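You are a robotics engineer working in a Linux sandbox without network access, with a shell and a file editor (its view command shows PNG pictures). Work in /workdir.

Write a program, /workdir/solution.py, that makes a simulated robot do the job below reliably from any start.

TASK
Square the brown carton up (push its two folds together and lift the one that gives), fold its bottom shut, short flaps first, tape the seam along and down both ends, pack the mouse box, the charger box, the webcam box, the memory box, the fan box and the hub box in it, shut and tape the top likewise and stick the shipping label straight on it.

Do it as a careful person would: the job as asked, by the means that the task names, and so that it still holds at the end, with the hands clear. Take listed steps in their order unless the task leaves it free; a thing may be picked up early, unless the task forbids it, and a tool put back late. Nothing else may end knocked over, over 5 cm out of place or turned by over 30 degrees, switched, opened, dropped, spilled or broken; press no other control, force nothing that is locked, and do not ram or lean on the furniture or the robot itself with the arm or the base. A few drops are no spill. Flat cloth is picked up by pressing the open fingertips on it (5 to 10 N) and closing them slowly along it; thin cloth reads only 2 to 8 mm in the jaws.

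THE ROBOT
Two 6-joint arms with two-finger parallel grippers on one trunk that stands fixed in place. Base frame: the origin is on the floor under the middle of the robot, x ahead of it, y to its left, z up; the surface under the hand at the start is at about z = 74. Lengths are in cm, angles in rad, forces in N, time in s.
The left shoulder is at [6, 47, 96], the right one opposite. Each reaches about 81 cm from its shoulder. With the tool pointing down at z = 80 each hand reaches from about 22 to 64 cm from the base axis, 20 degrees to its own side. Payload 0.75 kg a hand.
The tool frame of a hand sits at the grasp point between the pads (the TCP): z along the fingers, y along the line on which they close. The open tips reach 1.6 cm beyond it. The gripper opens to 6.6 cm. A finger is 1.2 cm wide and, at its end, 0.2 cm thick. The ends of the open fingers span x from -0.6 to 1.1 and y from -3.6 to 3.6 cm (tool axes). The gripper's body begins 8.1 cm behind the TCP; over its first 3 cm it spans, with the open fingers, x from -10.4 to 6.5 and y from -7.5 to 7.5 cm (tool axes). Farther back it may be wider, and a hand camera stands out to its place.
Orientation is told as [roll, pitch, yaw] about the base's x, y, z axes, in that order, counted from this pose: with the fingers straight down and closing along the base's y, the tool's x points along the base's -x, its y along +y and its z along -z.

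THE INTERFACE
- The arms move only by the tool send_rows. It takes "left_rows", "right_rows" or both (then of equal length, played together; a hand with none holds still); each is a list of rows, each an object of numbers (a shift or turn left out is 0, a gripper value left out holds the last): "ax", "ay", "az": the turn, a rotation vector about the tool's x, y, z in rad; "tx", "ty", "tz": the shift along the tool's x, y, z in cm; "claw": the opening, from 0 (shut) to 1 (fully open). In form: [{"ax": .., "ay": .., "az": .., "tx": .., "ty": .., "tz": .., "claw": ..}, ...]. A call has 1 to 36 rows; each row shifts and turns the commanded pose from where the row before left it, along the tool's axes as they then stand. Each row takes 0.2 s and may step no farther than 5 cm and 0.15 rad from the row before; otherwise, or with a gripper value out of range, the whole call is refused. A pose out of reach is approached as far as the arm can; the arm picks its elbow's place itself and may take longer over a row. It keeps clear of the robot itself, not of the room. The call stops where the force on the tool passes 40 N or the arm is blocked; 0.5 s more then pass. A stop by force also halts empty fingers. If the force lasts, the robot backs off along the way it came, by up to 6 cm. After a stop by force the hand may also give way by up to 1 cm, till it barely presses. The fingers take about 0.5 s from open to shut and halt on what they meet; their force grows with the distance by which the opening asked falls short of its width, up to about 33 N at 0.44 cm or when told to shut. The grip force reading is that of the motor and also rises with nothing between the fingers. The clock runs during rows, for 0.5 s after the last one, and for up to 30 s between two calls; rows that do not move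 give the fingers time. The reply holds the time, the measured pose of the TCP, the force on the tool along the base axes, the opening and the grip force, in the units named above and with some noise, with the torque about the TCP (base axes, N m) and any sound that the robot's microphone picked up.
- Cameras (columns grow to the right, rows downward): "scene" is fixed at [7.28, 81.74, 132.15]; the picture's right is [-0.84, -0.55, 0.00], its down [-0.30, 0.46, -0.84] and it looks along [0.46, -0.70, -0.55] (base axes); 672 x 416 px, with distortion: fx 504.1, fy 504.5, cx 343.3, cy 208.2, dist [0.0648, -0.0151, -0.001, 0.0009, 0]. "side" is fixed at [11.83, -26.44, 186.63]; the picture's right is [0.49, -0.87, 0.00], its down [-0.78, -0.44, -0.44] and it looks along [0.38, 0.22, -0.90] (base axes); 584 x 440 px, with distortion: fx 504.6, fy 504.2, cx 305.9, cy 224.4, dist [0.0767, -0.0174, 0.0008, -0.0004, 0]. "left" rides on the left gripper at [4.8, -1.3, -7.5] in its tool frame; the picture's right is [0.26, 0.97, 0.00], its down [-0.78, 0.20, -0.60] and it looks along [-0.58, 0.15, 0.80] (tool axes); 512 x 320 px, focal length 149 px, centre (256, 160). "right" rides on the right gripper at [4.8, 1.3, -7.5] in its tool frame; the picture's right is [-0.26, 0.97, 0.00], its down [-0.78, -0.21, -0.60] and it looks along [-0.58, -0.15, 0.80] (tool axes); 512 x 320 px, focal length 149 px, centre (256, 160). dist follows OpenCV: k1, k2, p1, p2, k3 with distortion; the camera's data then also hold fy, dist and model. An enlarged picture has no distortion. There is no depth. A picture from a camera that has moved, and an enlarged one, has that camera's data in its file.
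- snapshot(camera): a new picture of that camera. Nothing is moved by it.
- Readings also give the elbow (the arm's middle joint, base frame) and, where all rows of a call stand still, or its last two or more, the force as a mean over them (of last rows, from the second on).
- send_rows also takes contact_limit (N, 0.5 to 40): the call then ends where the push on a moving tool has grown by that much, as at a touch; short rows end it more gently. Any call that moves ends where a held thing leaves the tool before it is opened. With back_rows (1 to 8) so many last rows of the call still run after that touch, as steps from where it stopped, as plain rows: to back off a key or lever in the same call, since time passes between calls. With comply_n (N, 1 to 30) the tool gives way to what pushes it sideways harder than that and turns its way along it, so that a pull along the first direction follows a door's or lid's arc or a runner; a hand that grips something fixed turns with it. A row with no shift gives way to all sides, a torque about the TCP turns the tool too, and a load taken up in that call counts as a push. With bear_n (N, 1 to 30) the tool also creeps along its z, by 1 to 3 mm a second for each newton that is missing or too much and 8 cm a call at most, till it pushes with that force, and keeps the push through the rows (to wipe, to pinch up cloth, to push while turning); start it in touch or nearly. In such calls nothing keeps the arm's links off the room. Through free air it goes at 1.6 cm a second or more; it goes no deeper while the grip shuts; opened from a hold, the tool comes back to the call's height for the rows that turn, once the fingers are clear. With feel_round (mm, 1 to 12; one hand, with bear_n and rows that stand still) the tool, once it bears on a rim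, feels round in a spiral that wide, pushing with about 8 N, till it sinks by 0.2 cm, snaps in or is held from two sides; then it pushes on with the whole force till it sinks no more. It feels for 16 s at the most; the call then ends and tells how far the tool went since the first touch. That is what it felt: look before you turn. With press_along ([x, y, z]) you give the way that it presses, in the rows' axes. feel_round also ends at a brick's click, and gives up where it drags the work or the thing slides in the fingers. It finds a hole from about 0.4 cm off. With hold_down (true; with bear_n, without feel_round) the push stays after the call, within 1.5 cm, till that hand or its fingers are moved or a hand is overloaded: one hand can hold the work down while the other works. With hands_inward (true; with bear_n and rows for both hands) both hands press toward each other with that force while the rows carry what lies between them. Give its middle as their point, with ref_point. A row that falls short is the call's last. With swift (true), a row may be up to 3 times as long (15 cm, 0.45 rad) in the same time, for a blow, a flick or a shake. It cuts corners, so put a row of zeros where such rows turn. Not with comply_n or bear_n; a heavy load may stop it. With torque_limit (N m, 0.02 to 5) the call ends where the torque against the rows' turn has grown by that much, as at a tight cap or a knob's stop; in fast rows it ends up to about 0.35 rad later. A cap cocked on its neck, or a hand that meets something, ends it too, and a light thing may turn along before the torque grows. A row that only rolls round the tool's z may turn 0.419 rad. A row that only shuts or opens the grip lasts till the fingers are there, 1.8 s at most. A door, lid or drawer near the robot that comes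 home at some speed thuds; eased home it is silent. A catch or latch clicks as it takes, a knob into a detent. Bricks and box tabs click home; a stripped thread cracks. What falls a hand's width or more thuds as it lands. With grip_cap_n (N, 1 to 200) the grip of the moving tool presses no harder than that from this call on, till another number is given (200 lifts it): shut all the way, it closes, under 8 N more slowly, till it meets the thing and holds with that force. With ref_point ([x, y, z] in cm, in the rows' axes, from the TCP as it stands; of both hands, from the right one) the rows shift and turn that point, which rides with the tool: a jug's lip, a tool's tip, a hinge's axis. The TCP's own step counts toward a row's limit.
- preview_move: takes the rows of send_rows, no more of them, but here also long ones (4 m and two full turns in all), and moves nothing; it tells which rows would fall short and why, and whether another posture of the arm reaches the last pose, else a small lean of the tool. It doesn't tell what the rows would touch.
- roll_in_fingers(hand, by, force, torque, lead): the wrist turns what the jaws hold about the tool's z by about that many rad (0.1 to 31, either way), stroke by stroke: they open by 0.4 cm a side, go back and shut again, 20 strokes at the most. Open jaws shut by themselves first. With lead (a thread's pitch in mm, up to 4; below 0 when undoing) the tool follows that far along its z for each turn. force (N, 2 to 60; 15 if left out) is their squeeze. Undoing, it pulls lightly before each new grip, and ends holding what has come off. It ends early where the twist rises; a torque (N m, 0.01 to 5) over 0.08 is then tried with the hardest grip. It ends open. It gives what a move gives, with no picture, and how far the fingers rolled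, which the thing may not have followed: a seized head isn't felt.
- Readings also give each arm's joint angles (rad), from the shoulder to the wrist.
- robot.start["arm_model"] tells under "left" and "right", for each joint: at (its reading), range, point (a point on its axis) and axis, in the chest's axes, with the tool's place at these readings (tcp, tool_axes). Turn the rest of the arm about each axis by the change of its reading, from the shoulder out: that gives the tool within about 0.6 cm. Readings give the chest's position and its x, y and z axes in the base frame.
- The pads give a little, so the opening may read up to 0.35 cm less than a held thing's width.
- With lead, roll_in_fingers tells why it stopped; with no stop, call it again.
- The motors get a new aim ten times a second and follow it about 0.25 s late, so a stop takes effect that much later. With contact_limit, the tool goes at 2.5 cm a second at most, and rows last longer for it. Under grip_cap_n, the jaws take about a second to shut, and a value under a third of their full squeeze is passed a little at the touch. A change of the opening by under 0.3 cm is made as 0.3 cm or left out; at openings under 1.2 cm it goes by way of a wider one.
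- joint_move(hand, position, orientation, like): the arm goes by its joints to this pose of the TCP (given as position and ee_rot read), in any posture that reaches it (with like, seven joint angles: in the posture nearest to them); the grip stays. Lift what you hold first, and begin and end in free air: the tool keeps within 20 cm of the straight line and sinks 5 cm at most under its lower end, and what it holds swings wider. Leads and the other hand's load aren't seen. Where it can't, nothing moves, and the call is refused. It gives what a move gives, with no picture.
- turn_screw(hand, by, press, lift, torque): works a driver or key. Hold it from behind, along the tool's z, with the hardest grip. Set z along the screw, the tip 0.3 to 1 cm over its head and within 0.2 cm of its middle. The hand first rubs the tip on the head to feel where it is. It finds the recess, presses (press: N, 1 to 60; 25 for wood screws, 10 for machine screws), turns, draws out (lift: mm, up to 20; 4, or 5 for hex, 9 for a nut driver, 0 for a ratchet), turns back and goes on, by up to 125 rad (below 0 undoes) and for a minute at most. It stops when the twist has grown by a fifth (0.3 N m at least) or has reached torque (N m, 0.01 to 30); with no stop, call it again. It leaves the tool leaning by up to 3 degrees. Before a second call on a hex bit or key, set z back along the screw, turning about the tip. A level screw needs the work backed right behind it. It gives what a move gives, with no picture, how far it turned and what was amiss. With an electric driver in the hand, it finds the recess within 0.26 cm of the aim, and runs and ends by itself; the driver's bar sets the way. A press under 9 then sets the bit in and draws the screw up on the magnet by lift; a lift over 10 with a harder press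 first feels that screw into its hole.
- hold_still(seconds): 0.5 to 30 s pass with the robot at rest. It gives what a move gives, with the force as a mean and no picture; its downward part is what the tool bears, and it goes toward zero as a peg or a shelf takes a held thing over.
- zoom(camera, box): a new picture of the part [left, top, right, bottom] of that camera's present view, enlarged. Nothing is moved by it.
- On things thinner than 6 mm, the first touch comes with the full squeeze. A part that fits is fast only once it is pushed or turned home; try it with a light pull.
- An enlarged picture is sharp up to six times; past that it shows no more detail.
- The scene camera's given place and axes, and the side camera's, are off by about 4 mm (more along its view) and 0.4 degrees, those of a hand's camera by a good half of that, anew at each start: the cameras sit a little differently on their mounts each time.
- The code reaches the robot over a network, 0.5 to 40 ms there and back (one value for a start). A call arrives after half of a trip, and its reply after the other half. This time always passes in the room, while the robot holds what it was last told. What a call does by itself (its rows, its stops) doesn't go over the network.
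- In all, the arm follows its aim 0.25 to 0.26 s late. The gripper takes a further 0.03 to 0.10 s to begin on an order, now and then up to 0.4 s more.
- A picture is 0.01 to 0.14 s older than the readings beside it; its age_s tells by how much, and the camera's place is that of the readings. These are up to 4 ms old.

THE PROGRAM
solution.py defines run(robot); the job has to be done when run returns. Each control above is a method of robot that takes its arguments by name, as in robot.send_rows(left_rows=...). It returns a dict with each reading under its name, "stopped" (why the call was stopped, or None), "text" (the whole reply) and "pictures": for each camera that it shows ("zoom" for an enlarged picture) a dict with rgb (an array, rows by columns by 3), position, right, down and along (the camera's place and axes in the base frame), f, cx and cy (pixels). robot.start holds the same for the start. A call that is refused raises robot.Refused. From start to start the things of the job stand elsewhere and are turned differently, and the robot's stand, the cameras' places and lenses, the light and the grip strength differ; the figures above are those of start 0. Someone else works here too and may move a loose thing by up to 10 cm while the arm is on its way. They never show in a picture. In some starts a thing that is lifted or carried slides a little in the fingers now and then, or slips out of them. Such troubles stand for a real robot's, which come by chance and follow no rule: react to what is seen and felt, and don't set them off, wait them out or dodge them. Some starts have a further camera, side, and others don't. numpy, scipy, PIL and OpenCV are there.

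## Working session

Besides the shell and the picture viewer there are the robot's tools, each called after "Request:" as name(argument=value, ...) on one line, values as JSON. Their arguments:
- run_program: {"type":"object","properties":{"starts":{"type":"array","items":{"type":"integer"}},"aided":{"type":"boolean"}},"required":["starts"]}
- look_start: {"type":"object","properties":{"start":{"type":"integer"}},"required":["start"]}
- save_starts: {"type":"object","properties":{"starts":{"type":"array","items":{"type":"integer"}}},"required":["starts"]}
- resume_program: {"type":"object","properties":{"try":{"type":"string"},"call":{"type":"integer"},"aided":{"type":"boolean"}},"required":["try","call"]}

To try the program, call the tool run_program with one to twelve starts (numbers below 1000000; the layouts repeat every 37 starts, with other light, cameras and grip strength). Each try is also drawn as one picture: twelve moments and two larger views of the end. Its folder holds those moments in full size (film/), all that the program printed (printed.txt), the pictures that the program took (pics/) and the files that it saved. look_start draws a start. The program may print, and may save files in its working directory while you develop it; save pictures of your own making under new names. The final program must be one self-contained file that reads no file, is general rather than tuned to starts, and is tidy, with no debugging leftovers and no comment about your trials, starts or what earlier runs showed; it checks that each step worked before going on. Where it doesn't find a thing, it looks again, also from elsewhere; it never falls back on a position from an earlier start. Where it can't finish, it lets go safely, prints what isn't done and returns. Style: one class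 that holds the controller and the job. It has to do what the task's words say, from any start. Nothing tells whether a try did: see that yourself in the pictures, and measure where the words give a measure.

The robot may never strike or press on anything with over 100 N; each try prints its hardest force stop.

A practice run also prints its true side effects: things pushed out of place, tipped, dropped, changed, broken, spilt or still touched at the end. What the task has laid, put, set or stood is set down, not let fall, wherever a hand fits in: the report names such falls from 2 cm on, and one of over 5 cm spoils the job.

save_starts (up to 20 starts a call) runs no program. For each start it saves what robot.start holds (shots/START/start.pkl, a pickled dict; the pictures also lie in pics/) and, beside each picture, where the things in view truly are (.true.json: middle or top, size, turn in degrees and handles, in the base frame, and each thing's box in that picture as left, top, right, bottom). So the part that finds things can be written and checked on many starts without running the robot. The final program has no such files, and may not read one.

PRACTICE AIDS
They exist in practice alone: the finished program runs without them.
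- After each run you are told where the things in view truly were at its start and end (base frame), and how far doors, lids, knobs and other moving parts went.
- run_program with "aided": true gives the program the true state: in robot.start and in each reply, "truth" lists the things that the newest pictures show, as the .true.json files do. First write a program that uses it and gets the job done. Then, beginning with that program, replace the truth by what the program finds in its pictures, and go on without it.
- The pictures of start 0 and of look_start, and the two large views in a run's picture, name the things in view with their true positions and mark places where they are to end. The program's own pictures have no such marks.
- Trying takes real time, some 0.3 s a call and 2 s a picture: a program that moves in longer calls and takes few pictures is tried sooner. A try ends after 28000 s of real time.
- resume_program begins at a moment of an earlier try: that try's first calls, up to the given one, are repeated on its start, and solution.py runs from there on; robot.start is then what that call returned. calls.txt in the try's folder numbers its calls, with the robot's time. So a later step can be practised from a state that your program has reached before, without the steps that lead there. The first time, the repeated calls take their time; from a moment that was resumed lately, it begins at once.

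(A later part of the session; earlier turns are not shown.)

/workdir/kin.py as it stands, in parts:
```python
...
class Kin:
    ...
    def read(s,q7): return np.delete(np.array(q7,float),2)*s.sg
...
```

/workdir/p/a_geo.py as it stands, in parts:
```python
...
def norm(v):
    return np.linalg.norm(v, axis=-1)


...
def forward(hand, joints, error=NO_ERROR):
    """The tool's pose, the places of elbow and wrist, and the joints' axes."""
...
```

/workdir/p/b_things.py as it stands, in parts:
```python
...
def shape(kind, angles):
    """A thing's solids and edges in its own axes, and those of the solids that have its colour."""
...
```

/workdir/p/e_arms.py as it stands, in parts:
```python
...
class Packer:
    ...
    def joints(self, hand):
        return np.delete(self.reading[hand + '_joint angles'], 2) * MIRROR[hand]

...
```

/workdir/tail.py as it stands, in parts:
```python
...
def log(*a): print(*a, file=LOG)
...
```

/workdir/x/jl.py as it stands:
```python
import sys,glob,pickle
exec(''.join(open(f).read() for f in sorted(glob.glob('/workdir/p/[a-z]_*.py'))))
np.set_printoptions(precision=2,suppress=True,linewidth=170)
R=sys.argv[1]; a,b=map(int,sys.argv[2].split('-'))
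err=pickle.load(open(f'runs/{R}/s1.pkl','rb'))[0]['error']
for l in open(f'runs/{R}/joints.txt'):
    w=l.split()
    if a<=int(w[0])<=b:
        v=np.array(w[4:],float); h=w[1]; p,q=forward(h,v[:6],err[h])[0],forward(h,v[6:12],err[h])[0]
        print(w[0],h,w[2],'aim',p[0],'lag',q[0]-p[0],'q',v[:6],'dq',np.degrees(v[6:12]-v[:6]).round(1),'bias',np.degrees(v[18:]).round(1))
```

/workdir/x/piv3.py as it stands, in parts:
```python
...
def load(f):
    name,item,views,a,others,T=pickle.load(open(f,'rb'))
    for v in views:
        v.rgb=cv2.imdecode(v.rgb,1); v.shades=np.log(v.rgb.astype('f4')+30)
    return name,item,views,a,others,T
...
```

```bash
cd /workdir && sed -n '/STEP 2/,$p' runs/122_start340/log.txt | cut -c1-280 | head -30; sed -n 250,347p p/g_job.py
```

```text
STEP 2 square the carton up  call 148 t 212 real 264
   154 spot carton lying [38.24 10.43 74.  ] yaw -70.5 [88.  0.  0.  0.  0.] q0.68 c0.67 moved 0.0 | err [-0.06  0.13 -0.2 ] -0.5 bab=0 bat=0 baw=178 frb=0 frt=0 leb=0 let=0 lew=2 | hover:1271 drag_carton:1635 break_open:1646
   162 spot carton lying [44.82 13.35 74.  ] yaw -100.9 [88.  0.  0.  0.  0.] q0.73 c0.70 moved 0.8 | err [-0.18  0.05 -0.2 ] 0.1 bab=0 baw=178 frb=0 frt=0 leb=0 let=0 lew=2 rib=0 | drag_carton:1641 break_open:1646 square_up:1687
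   168 spot carton lying [44.9  13.37 74.  ] yaw -100.5 [88.  0.  0.  0.  0.] q0.76 c0.76 moved 0.1 | err [-0.1   0.07 -0.2 ] 0.5 bab=0 bat=0 baw=178 frt=0 leb=0 let=0 lew=2 rib=0 rit=-0 riw=2 | hover:1271 break_open:1649 square_up:1687
   183 spot carton lying [44.93 12.28 74.  ] yaw -100.7 [65.  0.  0.  0.  0.] q0.80 c0.77 moved 1.3 | err [-0.07  0.08 -0.2 ] 0.3 bab=0 bat=0 baw=155 frb=0 frt=0 leb=0 let=0 lew=25 rib=0 rit=-0 riw=25 | break_open:1666 square_up:1687
   189 spot carton lying [44.9  12.27 74.  ] yaw -100.9 [65.  0.  0.  0.  0.] q0.85 c0.79 moved 0.0 | err [-0.1   0.07 -0.2 ] 0.1 bab=0 bat=0 baw=155 frb=0 leb=0 lew=25 rib=0 rit=-0 riw=25 | hover:1271 bend_past_square:1671 square_up:1690
   202 MISS carton lying [46.97 10.17 74.  ] yaw -95.9 [-1.  0.  0.  0.  0.] q0.31 c0.21 moved 3.0 | err [-1.43 -9.13 -0.2 ] 4.1 bab=0 bat=0 baw=159 frb=0 leb=1 lew=23 rib=-0 rit=-0 riw=21 | square_up:1691
   205 MISS carton lying [44.52  8.16 74.  ] yaw 173.0 [1. 0. 0. 0. 0.] q0.30 c0.34 moved 4.1 | err [ -3.88 -11.14  -0.2 ] 3.0 bab=0 bat=0 baw=159 frb=0 leb=1 rib=-0 rit=-0 riw=21 | square_up:1691
   263 MISS carton lying [45.38 17.33 74.  ] yaw 174.3 [3. 0. 0. 0. 0.] q0.27 c0.18 moved 5.1 | err [-3.02 -1.97 -0.2 ] 4.3 bab=0 bat=0 baw=159 frb=0 frt=0 leb=1 lew=21 rib=-0 rit=-0 riw=21 | square_up:1691
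ERROR 2 263 RuntimeError('the carton is not to be seen') ['square_up:1691', 'find:1247']
RECOVER 263
   273 MISS carton lying [47.72 15.56 74.  ] yaw -100.0 [-0.  0.  0.  0.  0.] q0.33 c0.15 moved 4.3 | err [-0.68 -3.74 -0.2 ] -0.0 leb=1 | recover:2212 recover:2347 <genexpr>:2231
   275 MISS carton lying [44.84  8.35 74.  ] yaw 174.2 [2. 0. 0. 0. 0.] q0.37 c0.38 moved 3.9 | err [ -3.56 -10.95  -0.2 ] 4.2 leb=1 | recover:2212 recover:2347 <genexpr>:2231
   329 MISS carton lying [44.86 13.99 74.  ] yaw 169.3 [9. 0. 0. 0. 0.] q0.35 c0.18 moved 1.7 | err [-3.54 -5.31 -0.2 ] -0.7 bab=0 bat=0 baw=159 frb=0 frt=0 leb=1 lew=21 rib=-0 rit=-0 riw=21 | recover:2212 recover:2347 <genexpr>:2231
ERROR rec 329 RuntimeError('the carton is not to be seen') ['recover:2212', 'find:1247']
RECOVER 329
   338 MISS carton lying [47.68 15.51 74.  ] yaw -100.3 [-1.  0.  0.  0.  0.] q0.33 c0.16 moved 4.3 | err [-0.72 -3.79 -0.2 ] -0.3 leb=1 | recover:2212 recover:2347 <genexpr>:2231
   340 MISS carton lying [45.12 12.8  74.  ] yaw 171.6 [-21.   0.   0.   0.   0.] q0.43 c0.24 moved 0.6 | err [-3.28 -6.5  -0.2 ] 1.6 leb=1 | recover:2212 recover:2347 <genexpr>:2231
   394 MISS carton lying [44.82 14.04 74.  ] yaw 169.4 [9. 0. 0. 0. 0.] q0.35 c0.21 moved 1.8 | err [-3.58 -5.26 -0.2 ] -0.6 bab=0 bat=0 baw=159 frb=0 frt=0 leb=1 lew=21 rib=-0 rit=-0 riw=21 | recover:2212 recover:2347 <genexpr>:2231
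ERROR rec 394 RuntimeError('the carton is not to be seen') ['recover:2212', 'find:1247']
RECOVER 394
   403 MISS carton lying [47.7  15.53 74.  ] yaw -100.0 [-0.  0.  0.  0.  0.] q0.33 c0.14 moved 4.3 | err [-0.7  -3.77 -0.2 ] 0.0 leb=1 | recover:2212 recover:2347 <genexpr>:2231
   405 MISS carton lying [45.3  14.25 74.  ] yaw 169.4 [6. 0. 0. 0. 0.] q0.44 c0.32 moved 2.0 | err [-3.1  -5.05 -0.2 ] -0.6 leb=1 | recover:2212 recover:2347 <genexpr>:2231
   459 MISS carton lying [45.07 13.21 74.  ] yaw 174.0 [1. 0. 0. 0. 0.] q0.28 c0.22 moved 0.9 | err [-3.33 -6.09 -0.2 ] 4.0 bab=0 bat=0 baw=159 frb=0 frt=0 leb=1 lew=21 rib=-0 rit=-0 riw=21 | recover:2212 recover:2347 <genexpr>:2231
ERROR rec 459 RuntimeError('the carton is not to be seen') ['recover:2212', 'find:1247']
RECOVER 459
   469 MISS carton lying [47.68 15.73 74.  ] yaw -100.5 [0. 0. 0. 0. 0.] q0.32 c0.17 moved 4.4 | err [-0.72 -3.57 -0.2 ] -0.5 leb=1 | recover:2212 recover:2347 <genexpr>:2231
   471 MISS carton lying [45.44 13.97 74.  ] yaw 169.8 [10.  0.  0.  0.  0.] q0.46 c0.32 moved 1.8 | err [-2.96 -5.33 -0.2 ] -0.2 leb=1 | recover:2212 recover:2347 <genexpr>:2231
   525 MISS carton lying [44.76 13.97 74.  ] yaw 169.2 [9. 0. 0. 0. 0.] q0.35 c0.21 moved 1.7 | err [-3.64 -5.33 -0.2 ] -0.8 bab=0 bat=0 baw=159 frb=0 frt=0 leb=1 lew=21 rib=-0 rit=-0 riw=21 | recover:2212 recover:2347 <genexpr>:2231
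ERROR rec 525 RuntimeError('the carton is not to be seen') ['recover:2212', 'find:1247']
    def touch(self, hand, frames):
        """A pose of the fingertips on the flat carton that they can keep while it slides through these poses."""
        middle, along = (0, range(-8, 3, 2)) if hand == LEFT else (22, range(20, 25, 2))
        for u, v in sorted(itertools.product(along, range(-10, 11, 2)), key=lambda at: np.hypot(at[0] - middle, at[1])):
            for lean in 0, .1:
                pose = fingertips(vec(u, v, 1.1), mix(-UP, SIDE[hand] * AHEAD, lean), -ACROSS)
                run = [compose(frame, shifted(pose, rise * UP)) for frame in frames for rise in (5, 0)]
                if min(place[0] for place, _ in run) > min(31, frames[0][0][0]) and self.posture(hand, run) is not None:
                    return pose
        return None

    def drag_carton(self):
        """Slides the flat carton, under the fingertips, to where both hands have room at its folds."""
        for _ in range(5):
            start, end = self.things['carton'].pose, self.flat_place
            askew = norm(turn_of(start[1] @ end[1].T)) > .08
            if norm(start[0] - end[0]) < 1.5 and not askew:
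                return
            between = start[0] + (end[0] - start[0]) * ACROSS, start[1]
            ways = [(HANDS, [between, end]), (HANDS, [(start[0], end[1])]),
                    ([LEFT], [between, (end[0] - 5 * AHEAD, start[1])])]
            for hands, frames in ways if askew else [([LEFT], [between, (end[0], start[1])])]:
                touches = {hand: self.touch(hand, [start] + frames) for hand in hands}
                if all(touches.values()):
                    break
            else:
                raise RuntimeError('the flat carton is out of reach')

            def at(rise, *frames):
                return {hand: [compose(frame, shifted(pose, rise * UP)) for frame in frames]
                        for hand, pose in touches.items()}

            start = self.hover('carton', {hand: [shifted(pose, 5 * UP), pose] for hand, pose in touches.items()}, 3)
            self.move(at(1.5, start), 10)
            self.move(at(-.7, start), 3)
            self.move(at(-.7, *frames), 4)
            self.move(at(5, frames[-1]), 4)
            self.things['carton'].pose = frames[-1]
            self.find('carton', hands)
        raise RuntimeError('the flat carton does not come along')

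    def break_open(self):
        """Pushes the two folds together and lifts the right one."""
        self.drag_carton()
        runs = {LEFT: [at_fold(1, -12.5, 7, .35), at_fold(1, -11, .2, .35)],
                RIGHT: [at_fold(-1, 28.5, 7, .55), at_fold(-1, 28.5, .1, .55), under_wall(75)]}
        frame = self.hover('carton', runs, FULL_OPENING)
        self.move({LEFT: [at_fold(1, -12.5, 1, .35)], RIGHT: [at_fold(-1, 28.5, 1, .55)]}, 8, frame)
        self.settle(*HANDS)
        self.move({LEFT: [at_fold(1, -12.3, .3, .35), at_fold(1, -11.2, .35, .35)],
                   RIGHT: [at_fold(-1, 28.1, .4, .55), at_fold(-1, 26.1, .45, .55)]}, 2, frame)
        lift = [at_fold(-1, 25.2, 1.8, .55), at_fold(-1, 24.4, 3.6, .6), under_wall(18, 15.5, 2.2)]
        self.move({RIGHT: lift}, 2, frame)
        rise = (25, 15, 1.9), (35, 14.5, 1.3), (45, 14, .9), (55, 14, .6), (65, 14, .6), (78, 14, .6)
        backing = (.5, .35), (.75, .35), (1.2, .35), (1.7, .35), (1.85, .47), (2, .7)
        self.move({LEFT: [at_fold(1, -11, *step) for step in backing],
                   RIGHT: [under_wall(*step) for step in rise]}, 4, frame)
        frame = shifted(frame, min(0, self.stand_place[1] + 11 - frame[0][1]) * ACROSS)
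        self.move({LEFT: [at_fold(1, -11, *backing[-1])], RIGHT: [under_wall(*rise[-1])]}, 4, frame)
        self.wait(3)
        self.move({RIGHT: [under_wall(angle, 14) for angle in (60, 45, 30, 21)]}, 5, frame)
        self.move({LEFT: [at_fold(1, -14, 5, .6), at_fold(1, -16, 14, .5)]}, 10, frame)
        self.things['carton'].pose, self.things['carton'].angles[0] = frame, np.radians(58)
        if self.find('carton', HANDS, [0]).angles[0] > np.radians(78):
            raise RuntimeError('neither fold gives')

    def bend_past_square(self, push):
        """Pins the lying carton down, and holds its wall at this angle till the creases have set."""
        frame = self.hover('carton', {LEFT: [pinning(8, 3), pinning(0)]}, 0)
        self.move({LEFT: [pinning(4, 2), pinning(2)]}, 8, frame)
        self.settle(LEFT, within=.3)
        self.move({LEFT: [pinning(-.2)]}, 3, frame)
        angles = np.linspace(80 - np.degrees(self.things['carton'].angles[0]), push, 16)
        sweep = [under_wall(angles[0], 18)] + [under_wall(angle) for angle in angles]
        self.approach(RIGHT, sweep, frame, FULL_OPENING)
        self.move({RIGHT: sweep}, 8, frame)
        self.wait(10)
        self.move({RIGHT: [under_wall(angle) for angle in np.linspace(push, 60, 10)]}, 8, frame)
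        self.move({LEFT: [pinning(2), pinning(6, 3), pinning(20, 3)],
                   RIGHT: [under_wall(55, radius) for radius in (14, 17, 22)]}, 8, frame)
        self.things['carton'].angles[0] = 0

    def square_up(self):
        if self.things['carton'].angles[0] > np.radians(78):
            self.break_open()
        push = 142.
        for _ in range(5):
            self.bend_past_square(push)
            carton = self.find('carton', [RIGHT], [0])
            if carton.angles[0] < np.radians(2.5):
                place, axes = compose(carton.pose, lying_middle(carton.angles[0]))
                self.things['carton'] = thing('tube', place, 0, carton.angles, axes)
                return
            push += min(np.degrees(carton.angles[0]), 6)
        raise RuntimeError('the carton does not stay square')

    # ------------------------------------------------------------ folding
```

```bash
cd /workdir && grep -n "STEP\|ERROR\|RECOVER\|STOPPED\|tape \[\|heard" runs/122_start347/log.txt | cut -c1-220
```

```text
1:STEP 0 find the things  call 0 t 0 real 0
11:STEP 1 make room wood_end 61.0 y0 10 call 60 t 107 real 187
21:STEP 2 square the carton up  call 132 t 198 real 240
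28:STEP 3 stand it up  call 180 t 286 real 301
31:STEP 4 fold the short bottom flaps  call 197 t 317 real 324
37:STEP 5 shut and tape the bottom  call 241 t 416 real 403
45:    284 heard: rip
47:    293 heard: rip, rip
49:    299 heard: rip
50:    300 heard: rip, rip
51:    302 heard: rip, rip, rip
52:    309 heard: rip
54:    316 heard: rip
55:    317 heard: rip, rip
57:    322 heard: snap
61:   tape [0.2  0.22 0.21 0.4  0.39 0.4  0.33 0.33 0.33 0.32 0.32 0.32 0.32 0.33 0.34 0.36 0.36]
62:STEP 6 turn the carton over  call 349 t 576 real 567
65:STEP 7 spread its long flaps  call 376 t 618 real 593
68:STEP 8 pack the hub box  call 392 t 648 real 613
73:STEP 9 pack the fan box  call 438 t 696 real 647
78:STEP 10 pack the memory box  call 478 t 728 real 671
83:STEP 11 pack the webcam box  call 522 t 767 real 701
89:STEP 12 pack the mouse box  call 570 t 808 real 733
94:STEP 13 pack the charger box  call 611 t 848 real 765
99:STEP 14 fold the short top flaps  call 654 t 892 real 796
102:STEP 15 push the carton to the tape gun  call 668 t 930 real 825
105:STEP 16 shut and tape the top  call 680 t 957 real 841
111:  STOPPED 715 stopped in row 6 (right hand): the held thing left the tool; the commanded pose is now the measured one
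112:ERROR 16 715 RuntimeError('the arm stopped short (stopped in row 6 (right hand): the held thing left the tool; the commanded pose is now the measured one)') ['tape_seam:2048', 'take_gun:1945', 'move_gun:1948', 'move:
113:RECOVER 715
119:STEP 16 shut and tape the top  call 729 t 1021 real 904
127:    771 heard: rip
129:    780 heard: rip, rip
131:    786 heard: rip
132:    787 heard: rip, rip
133:    789 heard: rip, rip, rip
134:    796 heard: rip
139:    821 heard: snap
143:   tape [0.18 0.19 0.21 0.44 0.39 0.03 0.35 0.35 0.34 0.35 0.34 0.34 0.34 0.34 0.35 0.36 0.37]
144:ERROR 16 846 RuntimeError('the tape does not run all along the seam and down both ends') ['tape_seam:2071', 'check_tape:2331', 'check_tape:2043']
145:RECOVER 846
147:STEP 16 shut and tape the top  call 855 t 1202 real 1028
154:    894 heard: rip
156:    904 heard: rip, rip
158:    910 heard: rip
159:    911 heard: rip, rip
160:    913 heard: rip, rip, rip
161:    918 heard: rip
165:    941 heard: snap
170:   tape [0.18 0.19 0.21 0.45 0.41 0.03 0.35 0.35 0.34 0.34 0.34 0.34 0.34 0.35 0.36 0.36 0.38]
171:ERROR 16 969 RuntimeError('the tape does not run all along the seam and down both ends') ['tape_seam:2071', 'check_tape:2331', 'check_tape:2043']
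172:RECOVER 969
174:STEP 16 shut and tape the top  call 978 t 1378 real 1137
181:    1017 heard: rip
183:    1027 heard: rip, rip
185:    1033 heard: rip
186:    1034 heard: rip, rip
187:    1036 heard: rip, rip, rip
188:    1043 heard: rip
190:    1050 heard: rip
192:    1058 heard: snap
193:ERROR 16 1058 RuntimeError('the roller finds no hold on the end of the carton') ['tape_seam:2064', 'tape_end:2004']
194:RECOVER 1058
198:STEP 16 shut and tape the top  call 1078 t 1515 real 1228
205:    1118 heard: rip
207:    1127 heard: rip, rip
209:    1133 heard: rip
210:    1134 heard: rip
211:    1136 heard: rip, rip, rip
212:    1143 heard: rip
214:    1149 heard: rip, rip
215:    1150 heard: rip
216:    1151 heard: rip
218:    1155 heard: rip, rip
219:    1157 heard: snap
220:ERROR 16 1157 RuntimeError('the roller finds no hold on the end of the carton') ['tape_seam:2064', 'tape_end:2004']
221:RECOVER 1157
225:STEP 16 shut and tape the top  call 1178 t 1654 real 1328
232:    1216 heard: rip, snap
233:    1220 heard: rip
235:    1230 heard: rip, rip
237:    1236 heard: rip
238:    1237 heard: rip
239:    1239 heard: rip, rip, rip
240:    1245 heard: rip
242:    1252 heard: rip, rip
243:    1253 heard: rip
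244:    1254 heard: rip
246:    1258 heard: rip, rip
247:    1259 heard: rip
249:    1264 heard: rip
251:    1270 heard: snap
255:   tape [0.13 0.17 0.19 0.44 0.4  0.38 0.35 0.35 0.35 0.35 0.34 0.34 0.34 0.35 0.35 0.36 0.37]
256:STEP 17 peel the label off  call 1295 t 1823 real 1454
259:STEP 18 lay it on the carton  call 1313 t 1845 real 1465
261:STEP 19 press it down  call 1323 t 1873 real 1484
265:STEP 20 take the hands away  call 1339 t 1904 real 1501
```

```bash
cd /workdir && python3 x/jl.py 122_start340 184-200 | cut -c1-120; python3 x/jl.py 122_start339 0-2000 | grep -n "" >/dev/null; grep -A8 "STEP 2" runs/122_start339/log.txt | cut -c1-200; sed -n 1,57p p/d_poses.py; ls runs/122_start340/film; ls runs/122_start340/*.jpg | sed -n 14,32p
```

```text
184 left travel aim [36.8  10.62 89.6 ] lag [ 0.06  0.17 -0.15] q [-0.8   0.21  2.03 -0.46  0.29  1.12] dq [ 0.3  0.1  0
186 left travel aim [29.9  18.83 83.03] lag [ 0.21 -0.3   0.17] q [-1.04  0.21  2.58 -0.73 -0.58  0.28] dq [-0.1 -0.  -0
190 left move aim [32.38 17.2  77.03] lag [ 0.02 -0.37  0.21] q [-0.98  0.5   2.45 -0.53 -0.71  0.1 ] dq [-0.3 -0.2 -0.4
191 left settle aim [32.38 17.2  77.03] lag [ 0.28 -0.19  0.06] q [-0.98  0.5   2.45 -0.53 -0.71  0.1 ] dq [ 0.2  0.2 -0
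192 left settle aim [32.38 17.2  77.03] lag [-0.17  0.25 -0.2 ] q [-0.98  0.5   2.45 -0.53 -0.71  0.1 ] dq [-0.1  0.2  0
193 left settle aim [32.38 17.2  77.03] lag [-0.12  0.24 -0.2 ] q [-0.98  0.5   2.45 -0.53 -0.71  0.1 ] dq [-0.1  0.2  0
194 left move aim [32.38 17.2  74.83] lag [ 0.28 -0.04  0.93] q [-0.98  0.59  2.43 -0.49 -0.77  0.06] dq [ 0.3 -1.4  0.6
195 right travel aim [ 39.36 -16.55  80.23] lag [-0.12 -0.1  -0.34] q [ 0.54  0.46  2.05  1.23  0.49 -1.88] dq [ 0.1  0.
196 right move aim [44.49 10.13 83.03] lag [-0.2   0.04 -0.07] q [ 0.85  0.96  1.19  1.65  0.47 -1.89] dq [ 0.2 -0.1  0.
198 right move aim [41.36 -6.16 86.53] lag [ 0.23 -0.03 -0.22] q [ 0.67  0.5   1.84  1.52  0.55 -1.97] dq [-0.1  0.4 -0.
199 left move aim [29.88 18.87 95.03] lag [ 0.05  0.03 -0.09] q [-1.04 -0.23  2.47 -1.84 -0.37  1.49] dq [ 0.   0.2 -0. 
199 right move aim [ 40.21 -12.14  93.33] lag [-0.08  0.05 -0.19] q [ 0.57  0.24  1.97  1.23  0.64 -1.72] dq [ 0.1  0.2 
STEP 2 square the carton up  call 138 t 201 real 246
   144 spot carton lying [42.82 12.94 74.  ] yaw -90.0 [88.  0.  0.  0.  0.] q0.71 c0.72 moved 0.1 | err [-0.18 -0.06 -0.2 ] 0.0 bat=0 baw=178 frb=0 frt=0 leb=0 let=0 lew=2 rib=-0 | hover:1271 drag_ca
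   152 spot carton lying [45.1  18.48 74.  ] yaw -101.4 [88.  0.  0.  0.  0.] q0.71 c0.70 moved 0.8 | err [-0.2  -0.02 -0.2 ] -0.4 bab=0 baw=178 frb=0 frt=0 leb=0 let=0 lew=2 rib=0 | drag_carton:1641 
   158 spot carton lying [45.14 18.43 74.  ] yaw -101.2 [88.  0.  0.  0.  0.] q0.73 c0.64 moved 0.1 | err [-0.16 -0.07 -0.2 ] -0.2 bab=0 bat=0 baw=178 frt=0 leb=0 let=0 lew=2 rib=0 rit=0 riw=2 | hover
   172 spot carton lying [45.57 12.01 74.  ] yaw -101.6 [63.  0.  0.  0.  0.] q0.74 c0.66 moved 1.1 | err [-0.13 -0.09 -0.2 ] 0.4 bab=0 bat=0 baw=154 frb=0 frt=0 leb=0 let=0 lew=26 rib=0 rit=0 riw=26 
   178 spot carton lying [45.53 11.98 74.  ] yaw -101.8 [63.  0.  0.  0.  0.] q0.79 c0.79 moved 0.0 | err [-0.17 -0.12 -0.2 ] 0.2 bab=0 bat=0 baw=154 frb=0 leb=0 lew=26 rib=0 rit=0 riw=26 | hover:1271
   188 spot carton lying [46.72 14.16 74.  ] yaw -99.8 [-2.  0.  0.  0.  0.] q0.82 c0.65 moved 2.5 | err [-0.18 -0.04 -0.2 ] 0.2 bab=0 bat=0 baw=88 frb=-0 frt=0 leb=0 lew=92 rib=0 rit=0 riw=92 | squar
STEP 3 stand it up  call 188 t 294 real 313
   195 spot carton tube [46.79 14.44 82.34] yaw -99.8 [-2.  0.  0.  0.  0.] q0.84 c0.67 moved 0.0 | err [-0.16 -0.05 -0.  ] 0.2 bab=0 bat=0 baw=88 frb=-0 leb=0 lew=92 rib=0 rit=0 riw=92 | hover:1271 p
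--
STEP 20 take the hands away  call 851 t 1234 real 1046
END call 851 t 1234 real 1046
# ---------------------------------------------------------------- where the hands go
# These poses are in the axes of the thing that is worked on. A side is 1 for the left hand and -1
# for the right one. The angles of walls, flaps and the tape gun are in degrees here.

def at_fold(side, along, height, lean):
    """Open fingers at a fold of the flat carton, leaning away from it."""
    return fingertips(vec(along, 0, height), mix(-UP, side * AHEAD, lean), -side * AHEAD)


def under_wall(angle, radius=13., push=0.):
    """Open fingers behind the wall that rises from the flat carton."""
    along, _, height = radius * mix(AHEAD, UP, np.radians(angle))
    return at_fold(-1, HALF_LENGTH - push + along, CARD + height, min(1.1, .55 + .35 * np.radians(angle)))


def pinning(height, back=0.):
    """Shut fingers that hold the lying carton down by its lowest flap."""
    way = mix(ACROSS, AHEAD, .4)
    return fingertips(vec(-2, -12.1, height) - back * way, mix(-UP, way, .87), -UP)


def pinching(side, back=0.):
    """Fingers round the upper flap of the tube's left wall."""
    axes = axes_from(mix(-UP, side * AHEAD, .6), -side * AHEAD)
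    return vec(-4 * side, 8.15 + .22 * back, 11.4) - back * axes[:, 2], axes


def round_flap(index, angles, lean, flip, back):
    """Fingers round the middle of an upper flap, as it stands."""
    out = (AHEAD, -AHEAD, ACROSS, -ACROSS)[index - 1]
    hinge = out * (HALF_LENGTH, HALF_WIDTH, 0) + CARD / 2 * out + (SHORT_HINGE if index < 3 else LONG_HINGE) * UP
    along = mix(UP, -out, angles[index])
    axes = axes_from(-along, flip * np.cross(out, UP)) @ turn(ACROSS * lean)
    return hinge + 5.5 * along - (TIP + back) * axes[:, 2], axes


def beside_flap(hinge, out, angle, radius, proud):
    """A point off the outer face of a flap that has turned inward by the angle."""
    return hinge + radius * mix(UP, -out, np.radians(angle)) + proud * mix(out, UP, np.radians(angle))


def at_short_corner(side, angle, radius=5., across=5.8):
    """Shut fingers behind a short flap, near the wall that the other hand holds."""
    out = -side * AHEAD
    point = beside_flap(vec(-10.9 * side, across, SHORT_HINGE), out, angle, radius, .45)
    return fingertips(point, .35 * ACROSS - UP - (.45 if angle < 126 else .2) * out, -ACROSS)


def at_short_middle(side, angle):
    """Shut fingers behind the middle of a short flap: the far one for the left hand."""
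    point = beside_flap(vec(10.9 * side, -.5 * side, SHORT_HINGE), side * AHEAD, angle, 5.5, .5)
    return fingertips(point, mix(-UP, -side * ACROSS, .45), -side * ACROSS)


def leaning(side, point, lean=1.):
    """Shut fingers that lean out to their own side, flat face down."""
    return fingertips(point, mix(-UP, -side * ACROSS, lean), -AHEAD)
00_0s.png
01_42s.png
02_79s.png
03_102s.png
04_190s.png
05_265s.png
06_378s.png
07_531s.png
08_729s.png
09_854s.png
10_998s.png
11_1124s.png
runs/122_start340/f0162_carton.jpg
runs/122_start340/f0168_carton.jpg
runs/122_start340/f0183_carton.jpg
runs/122_start340/f0189_carton.jpg
runs/122_start340/f0202_carton.jpg
runs/122_start340/f0205_carton.jpg
runs/122_start340/f0273_carton.jpg
runs/122_start340/f0275_carton.jpg
runs/122_start340/f0338_carton.jpg
runs/122_start340/f0340_carton.jpg
runs/122_start340/f0403_carton.jpg
runs/122_start340/f0405_carton.jpg
runs/122_start340/f0469_carton.jpg
runs/122_start340/f0471_carton.jpg
runs/122_start340/f0534_carton.jpg
runs/122_start340/f0536_carton.jpg
runs/122_start340/f0600_carton.jpg
runs/122_start340/f0602_carton.jpg
```

```bash
cd /workdir && cat x/jl.py; cat x/pin.py | head -30
```

```text
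import sys,glob,pickle
exec(''.join(open(f).read() for f in sorted(glob.glob('/workdir/p/[a-z]_*.py'))))
np.set_printoptions(precision=2,suppress=True,linewidth=170)
R=sys.argv[1]; a,b=map(int,sys.argv[2].split('-'))
err=pickle.load(open(f'runs/{R}/s1.pkl','rb'))[0]['error']
for l in open(f'runs/{R}/joints.txt'):
    w=l.split()
    if a<=int(w[0])<=b:
        v=np.array(w[4:],float); h=w[1]; p,q=forward(h,v[:6],err[h])[0],forward(h,v[6:12],err[h])[0]
        print(w[0],h,w[2],'aim',p[0],'lag',q[0]-p[0],'q',v[:6],'dq',np.degrees(v[6:12]-v[:6]).round(1),'bias',np.degrees(v[18:]).round(1))
import pickle
from solution import *
np.set_printoptions(precision=2,suppress=True)
for st in ('208',):
    d,n=pickle.load(open('/workdir/runs/098_start%s/s3.pkl'%st,'rb'))
    print(np.degrees(d['error'][LEFT][:6]))
    for yawp,lean in ((.4,.87),(.2,.87),(0,.87),(.6,.87),(.4,.8)):
      print(yawp,lean)
      for x,y,yaw in ((44.8,12,-100.6),(44.3,11,-100),(43,11,-100),(44.3,11,-96),(44.3,11,-104),(44.3,17,-100)):
        fr=vec(x,y,74),turn(UP*np.radians(yaw)); way=mix(ACROSS,AHEAD,yawp)
        p=fingertips(vec(-2,-12.1,-.2),mix(-UP,way,lean),-UP)
        j=backward(LEFT,compose(fr,p),d['error'][LEFT],margin=-9)
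        print('  ',x,y,yaw,None if j is None else j.round(2),'plat %.1f'%gap_between(hand_points(compose(fr,p),0),PLATFORM))
```

```bash
cd /workdir && cat > x/pins.py <<'E'
import sys,glob,pickle,re
exec(''.join(open(f).read() for f in sorted(glob.glob('/workdir/p/[a-z]_*.py'))))
np.set_printoptions(precision=2,suppress=True,linewidth=170)
rows=[]
for d in sorted(sum((glob.glob('runs/%s_start*'%r) for r in sys.argv[1:]),[])):
    try: L=open(d+'/log.txt').read(); err=pickle.load(open(d+'/s1.pkl','rb'))[0]['error']; J=[l.split() for l in open(d+'/joints.txt')]
    except Exception: continue
    ms=re.findall(r'(\d+) (spot|MISS) carton lying \[(.*?)\] yaw (\S+) \[\s*(\S+).*?moved (\S+) \| err \[(.*?)\].*?\| (.*)',L)
    for a,b in zip(ms,ms[1:]):
        if 'bend_past' in a[7] and b[7].startswith('square_up'):
            mv=[w for w in J if int(a[0])<int(w[0])<int(b[0]) and w[1]=='left' and w[2]=='move']
            w=mv[1]; v=np.array(w[4:],float); p,q=forward('left',v[:6],err['left'])[0],forward('left',v[6:12],err['left'])[0]
            f=lambda s:np.array(s.split(),float)
            rows.append((norm((f(b[2])-f(b[6])-f(a[2])+f(a[6]))[:2]),d[5:],(f(b[2])-f(b[6])-f(a[2])+f(a[6]))[:2],float(b[3])-float(a[3]),a[4],b[4],q[0]-p[0],q[0][2]))
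rows.sort(key=lambda r:r[0])
print(len(rows))
for r in rows[::max(1,len(rows)//16)]+rows[-8:]: print('%.1f %s %s dyaw %.1f ang %s->%s lag %s z %.2f'%r)
E
python3 x/pins.py 11? 122 10?
```

```text
58
2.1 115_start300 [0.9 1.9] dyaw 2.8 ang 62.->-3. lag [ 0.36 -0.51  1.04] z 75.87
2.2 118_start332 [1.1 1.9] dyaw 3.4 ang 65.->-2. lag [ 0.45 -0.77  1.18] z 76.01
2.2 113_start307 [1. 2.] dyaw 3.3 ang 63.->-3. lag [ 0.5  -0.63  1.14] z 75.97
2.3 116_start313 [1.1 2. ] dyaw 3.4 ang 64.->-2. lag [ 0.53 -0.63  1.23] z 76.07
2.3 122_start344 [1.2 2. ] dyaw 2.0 ang 64.->-2. lag [ 0.49 -0.95  1.2 ] z 76.03
2.4 122_start342 [1.1 2.1] dyaw 1.8 ang 64.->-3. lag [ 0.55 -0.66  0.93] z 75.77
2.4 116_start319 [1.  2.2] dyaw 1.8 ang 63.->-2. lag [ 0.44 -0.77  1.04] z 75.87
2.5 113_start306 [1.1 2.2] dyaw 2.1 ang 62.->-2. lag [ 0.56 -0.78  1.16] z 75.99
2.5 118_start328 [1.3 2.1] dyaw 1.9 ang 63.->-1. lag [ 0.49 -0.66  1.27] z 76.10
2.5 110_start287 [1.2 2.2] dyaw 2.3 ang 64.->-2. lag [ 0.5  -0.94  1.08] z 75.91
2.5 118_start327 [1.  2.3] dyaw 2.1 ang 60.->-2. lag [ 0.47 -0.72  1.18] z 76.01
2.5 122_start336 [1.4 2.1] dyaw 3.8 ang 64.->-2. lag [ 0.55 -0.69  1.22] z 76.05
2.6 113_start301 [1.2 2.3] dyaw 2.3 ang 64.->-2. lag [ 0.49 -0.85  1.21] z 76.04
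2.6 118_start330 [1.1 2.4] dyaw 2.9 ang 61.->-3. lag [ 0.5  -0.94  1.09] z 75.93
2.7 110_start252 [1.2 2.4] dyaw 2.4 ang 64.->-2. lag [ 0.45 -0.87  1.04] z 75.87
2.7 118_start324 [1.  2.5] dyaw 1.7 ang 63.->-2. lag [ 0.52 -0.72  1.2 ] z 76.04
2.7 110_start295 [1.3 2.4] dyaw 2.6 ang 65.->-2. lag [ 0.47 -0.55  1.15] z 75.98
2.7 113_start309 [1.5 2.3] dyaw 1.6 ang 63.->-1. lag [ 0.49 -0.73  1.28] z 76.11
2.8 116_start321 [1.3 2.5] dyaw 2.1 ang 64.->-2. lag [ 0.47 -1.    1.22] z 76.06
7.9 122_start340 [3.4 7.1] dyaw 5.0 ang 65.->-1. lag [ 0.28 -0.04  0.93] z 75.76
2.7 119_start326 [1.1 2.5] dyaw 2.0 ang 63.->-2. lag [ 0.52 -0.49  1.13] z 75.96
2.7 113_start309 [1.5 2.3] dyaw 1.6 ang 63.->-1. lag [ 0.49 -0.73  1.28] z 76.11
2.8 113_start308 [1.2 2.5] dyaw 1.8 ang 64.->-2. lag [ 0.54 -0.58  1.14] z 75.97
2.8 122_start346 [1.4 2.4] dyaw 2.6 ang 64.->-2. lag [ 0.52 -0.76  1.17] z 76.00
2.8 116_start321 [1.3 2.5] dyaw 2.1 ang 64.->-2. lag [ 0.47 -1.    1.22] z 76.06
2.9 110_start288 [1.3 2.6] dyaw 2.5 ang 64.->-2. lag [ 0.56 -0.75  1.15] z 75.98
2.9 110_start215 [1.3 2.6] dyaw 2.6 ang 64.->-2. lag [ 0.5  -0.71  1.19] z 76.02
7.9 122_start340 [3.4 7.1] dyaw 5.0 ang 65.->-1. lag [ 0.28 -0.04  0.93] z 75.76
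```

```bash
cd /workdir && ./build run=122_start340 from=2 to=3 v=1 tries=0 film=190 rad=13 stop=199; grep -n "def fingertips" -A8 p/*.py
```

```text
resume 122_start340 call 148
p/a_geo.py:74:def fingertips(point, z, x):
p/a_geo.py-75-    """The tool pose that has the ends of the fingers at the point."""
p/a_geo.py-76-    axes = axes_from(z, x)
p/a_geo.py-77-    return point - TIP * axes[:, 2], axes
p/a_geo.py-78-
p/a_geo.py-79-
p/a_geo.py-80-def shifted(pose, by):
p/a_geo.py-81-    return pose[0] + by, pose[1]
p/a_geo.py-82-
```

Request:
resume_program(try="122_start340", call=148, aided=true)

```text
start 340: the program ran to its end; ended at 307 s after 64 calls; force stops 0; side effects: none; picture: runs/123_start340/film.png
truly, at the start (base frame, cm): brown carton middle [38.3, 10.3, 74.2], turned -70.0 degrees; mouse box middle [47.7, 34.4, 75.9], turned -76.0 degrees; brown carton inside top [34.1, 8.8, 82.3], turned -70.0 degrees; charger box middle [32.4, 45.8, 75.7], turned 35.0 degrees; webcam box middle [61.7, 29.8, 76.3], turned -133.0 degrees; memory box middle [44.0, 44.7, 75.0], turned -122.0 degrees; fan box middle [53.6, 48.4, 75.2], turned -87.0 degrees; hub box middle [60.6, 19.7, 75.2], turned -98.0 degrees; shipping label middle [61.9, -39.9, 81.5], turned -82.0 degrees; brown carton back bottom flap middle [35.1, -7.8, 75.1], turned to 0.0 degrees (shut 90.0, open 0.0); brown carton front bottom flap middle [29.7, 7.3, 74.2], turned to 0.0 degrees (shut 90.0, open 0.0); brown carton left bottom flap middle [29.1, 10.2, 74.8], turned to 0.0 degrees (shut 90.0, open 0.0); brown carton back wall middle [43.7, -4.8, 75.1], turned to 178.0 degrees (shut 90.0, open 0.0); brown carton left wall middle [37.3, 13.1, 74.8], turned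 to 2.0 degrees (shut 90.0, open 0.0); brown carton back top flap middle [52.3, -1.7, 75.1], turned to 0.0 degrees (shut 90.0, open 0.0); brown carton left top flap middle [45.6, 16.1, 74.8], turned to 0.0 degrees (shut 90.0, open 0.0)
truly, at the end (base frame, cm): brown carton middle [45.7, 14.5, 74.2], turned -98.0 degrees; mouse box middle [34.1, 58.4, 75.9], turned 0.0 degrees; brown carton inside top [41.3, 15.1, 82.4], turned -98.0 degrees; charger box middle [32.4, 45.8, 75.7], turned 35.0 degrees; webcam box middle [59.6, 55.6, 76.3], turned 61.0 degrees; memory box middle [44.0, 44.7, 75.0], turned -122.0 degrees; fan box middle [53.6, 48.4, 75.2], turned -87.0 degrees; hub box middle [43.2, 57.1, 75.2], turned -30.0 degrees; shipping label middle [61.9, -39.9, 81.5], turned -82.0 degrees; brown carton back bottom flap middle [36.8, 16.4, 90.5], turned to 0.0 degrees (shut 90.0, open 0.0); brown carton back wall middle [45.8, 15.1, 90.5], turned to 87.8 degrees (shut 90.0, open 0.0); brown carton left bottom flap middle [38.7, 27.0, 82.4], turned to 0.3 degrees (shut 90.0, open 0.0); brown carton right bottom flap middle [35.6, 4.9, 82.4], turned to -0.0 degrees (shut 90.0, open 0.0); brown carton right wall middle [44.2, 3.7, 82.4], turned to 92.2 degrees (shut 90.0, open 0.0); brown carton front bottom flap middle [36.7, 15.7, 74.2], turned to -0.0 degrees (shut 90.0, open 0.0); brown carton right top flap middle [52.9, 2.5, 82.3], turned to 0.0 degrees (shut 90.0, open 0.0)
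truly, parts that move: brown carton back bottom flap turns from 90 (shut) to 0 (open) degrees: 0 at the start, 0 to 0 on the way, 0 at the end; brown carton front bottom flap turns from 90 (shut) to 0 (open) degrees: 0 at the start, -0.5 to 0.5 on the way, -0 at the end; brown carton left bottom flap turns from 90 (shut) to 0 (open) degrees: 0 at the start, 0 to 1.1 on the way, 0.3 at the end; brown carton back wall turns from 90 (shut) to 0 (open) degrees: 178 at the start, 45 to 178 on the way, 87.8 at the end; brown carton left wall turns from 90 (shut) to 0 (open) degrees: 2 at the start, 2 to 92.2 on the way, 92.2 at the end; brown carton back top flap turns from 90 (shut) to 0 (open) degrees: 0 at the start, 0 to 0 on the way, 0 at the end; brown carton left top flap turns from 90 (shut) to 0 (open) degrees: 0 at the start, -0.2 to 0 on the way, -0.2 at the end; brown carton front top flap turns from 90 (shut) to 0 (open) degrees: 0 at the start, 0 to 0.6 on the way, 0.5 at the end
```

```bash
cd /workdir && tail -18 runs/123_start340/log.txt | cut -c1-220; ls runs/123_start340/*film*.jpg; python3 - <<'E'
import cv2,numpy as np,glob
ims=[cv2.imread(f) for f in sorted(glob.glob('runs/123_start340/f*_film.jpg'))][1:5]
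w=max(i.shape[1] for i in ims)
cv2.imwrite('v/m.png',np.vstack([np.pad(i,((0,0),(0,w-i.shape[1]),(0,0))) for i in ims]))
E
```

```text
    . 174 t252 r [ 40.9 -12.4  79.1] lag[ 0.3 -1.6 -1.3] F[  2. -14.  -2.] w6.59 break_open:1655 square_up:1687
    . 175 t256 l [47.5 26.2 77.1] lag[ 0.4  1.  -0.1] F[1. 4. 0.] w6.59 r [42.9 -0.8 90.6] lag[0.6 0.3 1.8] F[-1. -4.  7.] w6.59 break_open:1658 square_up:1687
    . 176 t257 l [47.  22.9 77.2] lag[-0.   0.  -0.1] F[-5.  2.  2.] w6.59 r [42.4 -3.6 88.3] lag[ 0.  -0.1 -0.6] F[ 5.  3. -3.] w6.59 break_open:1661 square_up:1687
    . 178 t265 r [ 40.7 -13.8  80.5] lag[ 0.2 -0.1 -0.1] F[-0. -0.  2.] w6.59 break_open:1663 square_up:1687
    . 179 t267 l [48.1 27.8 89.2] lag[ 0.2  0.3 -0.2] F[-1.  0. -4.] w6.59 break_open:1664 square_up:1687
   183 spot carton lying [44.52 12.23 74.  ] yaw -100.3 [64.  0.  0.  0.  0.] q0.77 c0.74 moved 1.3 | err [-0.08  0.13 -0.2 ] -0.3 bab=0 bat=0 baw=155 frb=0 frt=0 leb=0 let=-0 lew=25 rib=-0 rit=0 riw=25 | break_open:1666
    . 184 t270 l [36.5 10.6 89.2] lag[ 0.   0.2 -0.5] F[ 6. -4. -2.] w0.00 travel:1147 approach:1158 hover:1270
    . 186 t274 l [29.5 18.6 83.2] lag[ 0.1 -0.   0.1] F[ 1. -2.  3.] w0.00 travel:1147 approach:1158 hover:1270
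   189 spot carton lying [44.49 12.21 74.  ] yaw -100.4 [64.  0.  0.  0.  0.] q0.83 c0.79 moved 0.0 | err [-0.11  0.11 -0.2 ] -0.4 bab=0 bat=0 baw=155 frb=0 leb=0 lew=25 rib=-0 rit=0 riw=25 | hover:1271 bend_past_square:
    . 190 t277 l [32.1 16.7 77.2] lag[ 0.1 -0.3  0.2] F[-2.  2.  4.] w0.00 bend_past_square:1672 square_up:1690
    . 191 t278 l [31.9 16.9 77. ] lag[ 0.  -0.1 -0. ] F[ 2. -3.  3.] w0.00 settle:1025 bend_past_square:1673 square_up:1690
    . 192 t279 l [32.5 16.3 76. ] lag[ 0.6 -0.7  1.1] F[-7.  5. 19.] w0.00 bend_past_square:1674 square_up:1690
    . 193 t280 r [ 39.4 -16.7  80.2] lag[ 0.2 -0.1 -0.3] F[ 3.  3. -4.] w6.59 travel:1147 approach:1158 bend_past_square:1677
    . 194 t288 r [44.5 10.1 84.2] lag[0.4 0.  1.2] F[ -5. -12.   9.] w6.59 bend_past_square:1678 square_up:1690
    . 196 t303 r [41.2 -6.2 86.2] lag[ 0.1  0.  -0.3] F[ 4.  4. -4.] w6.59 bend_past_square:1680 square_up:1690
    . 197 t307 l [29.4 18.7 95. ] lag[-0.  -0.  -0.1] F[ 0.  0. -3.] w0.00 r [ 40.  -12.4  93.2] lag[ 0.  -0.2 -0.2] F[ 4.  4. -2.] w6.59 bend_past_square:1681 square_up:1690
   200 spot carton lying [45.63 14.53 74.  ] yaw -98.1 [-2.  0.  0.  0.  0.] q0.83 c0.63 moved 2.6 | err [-0.07  0.03 -0.2 ] -0.1 bab=0 baw=88 frb=-0 frt=0 leb=0 lew=92 rib=-0 rit=0 riw=92 | square_up:1691
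END call 200 t 307 real 141
runs/123_start340/f0190_film.jpg
runs/123_start340/f0192_film.jpg
runs/123_start340/f0193_film.jpg
runs/123_start340/f0194_film.jpg
runs/123_start340/f0196_film.jpg
runs/123_start340/f0197_film.jpg
```

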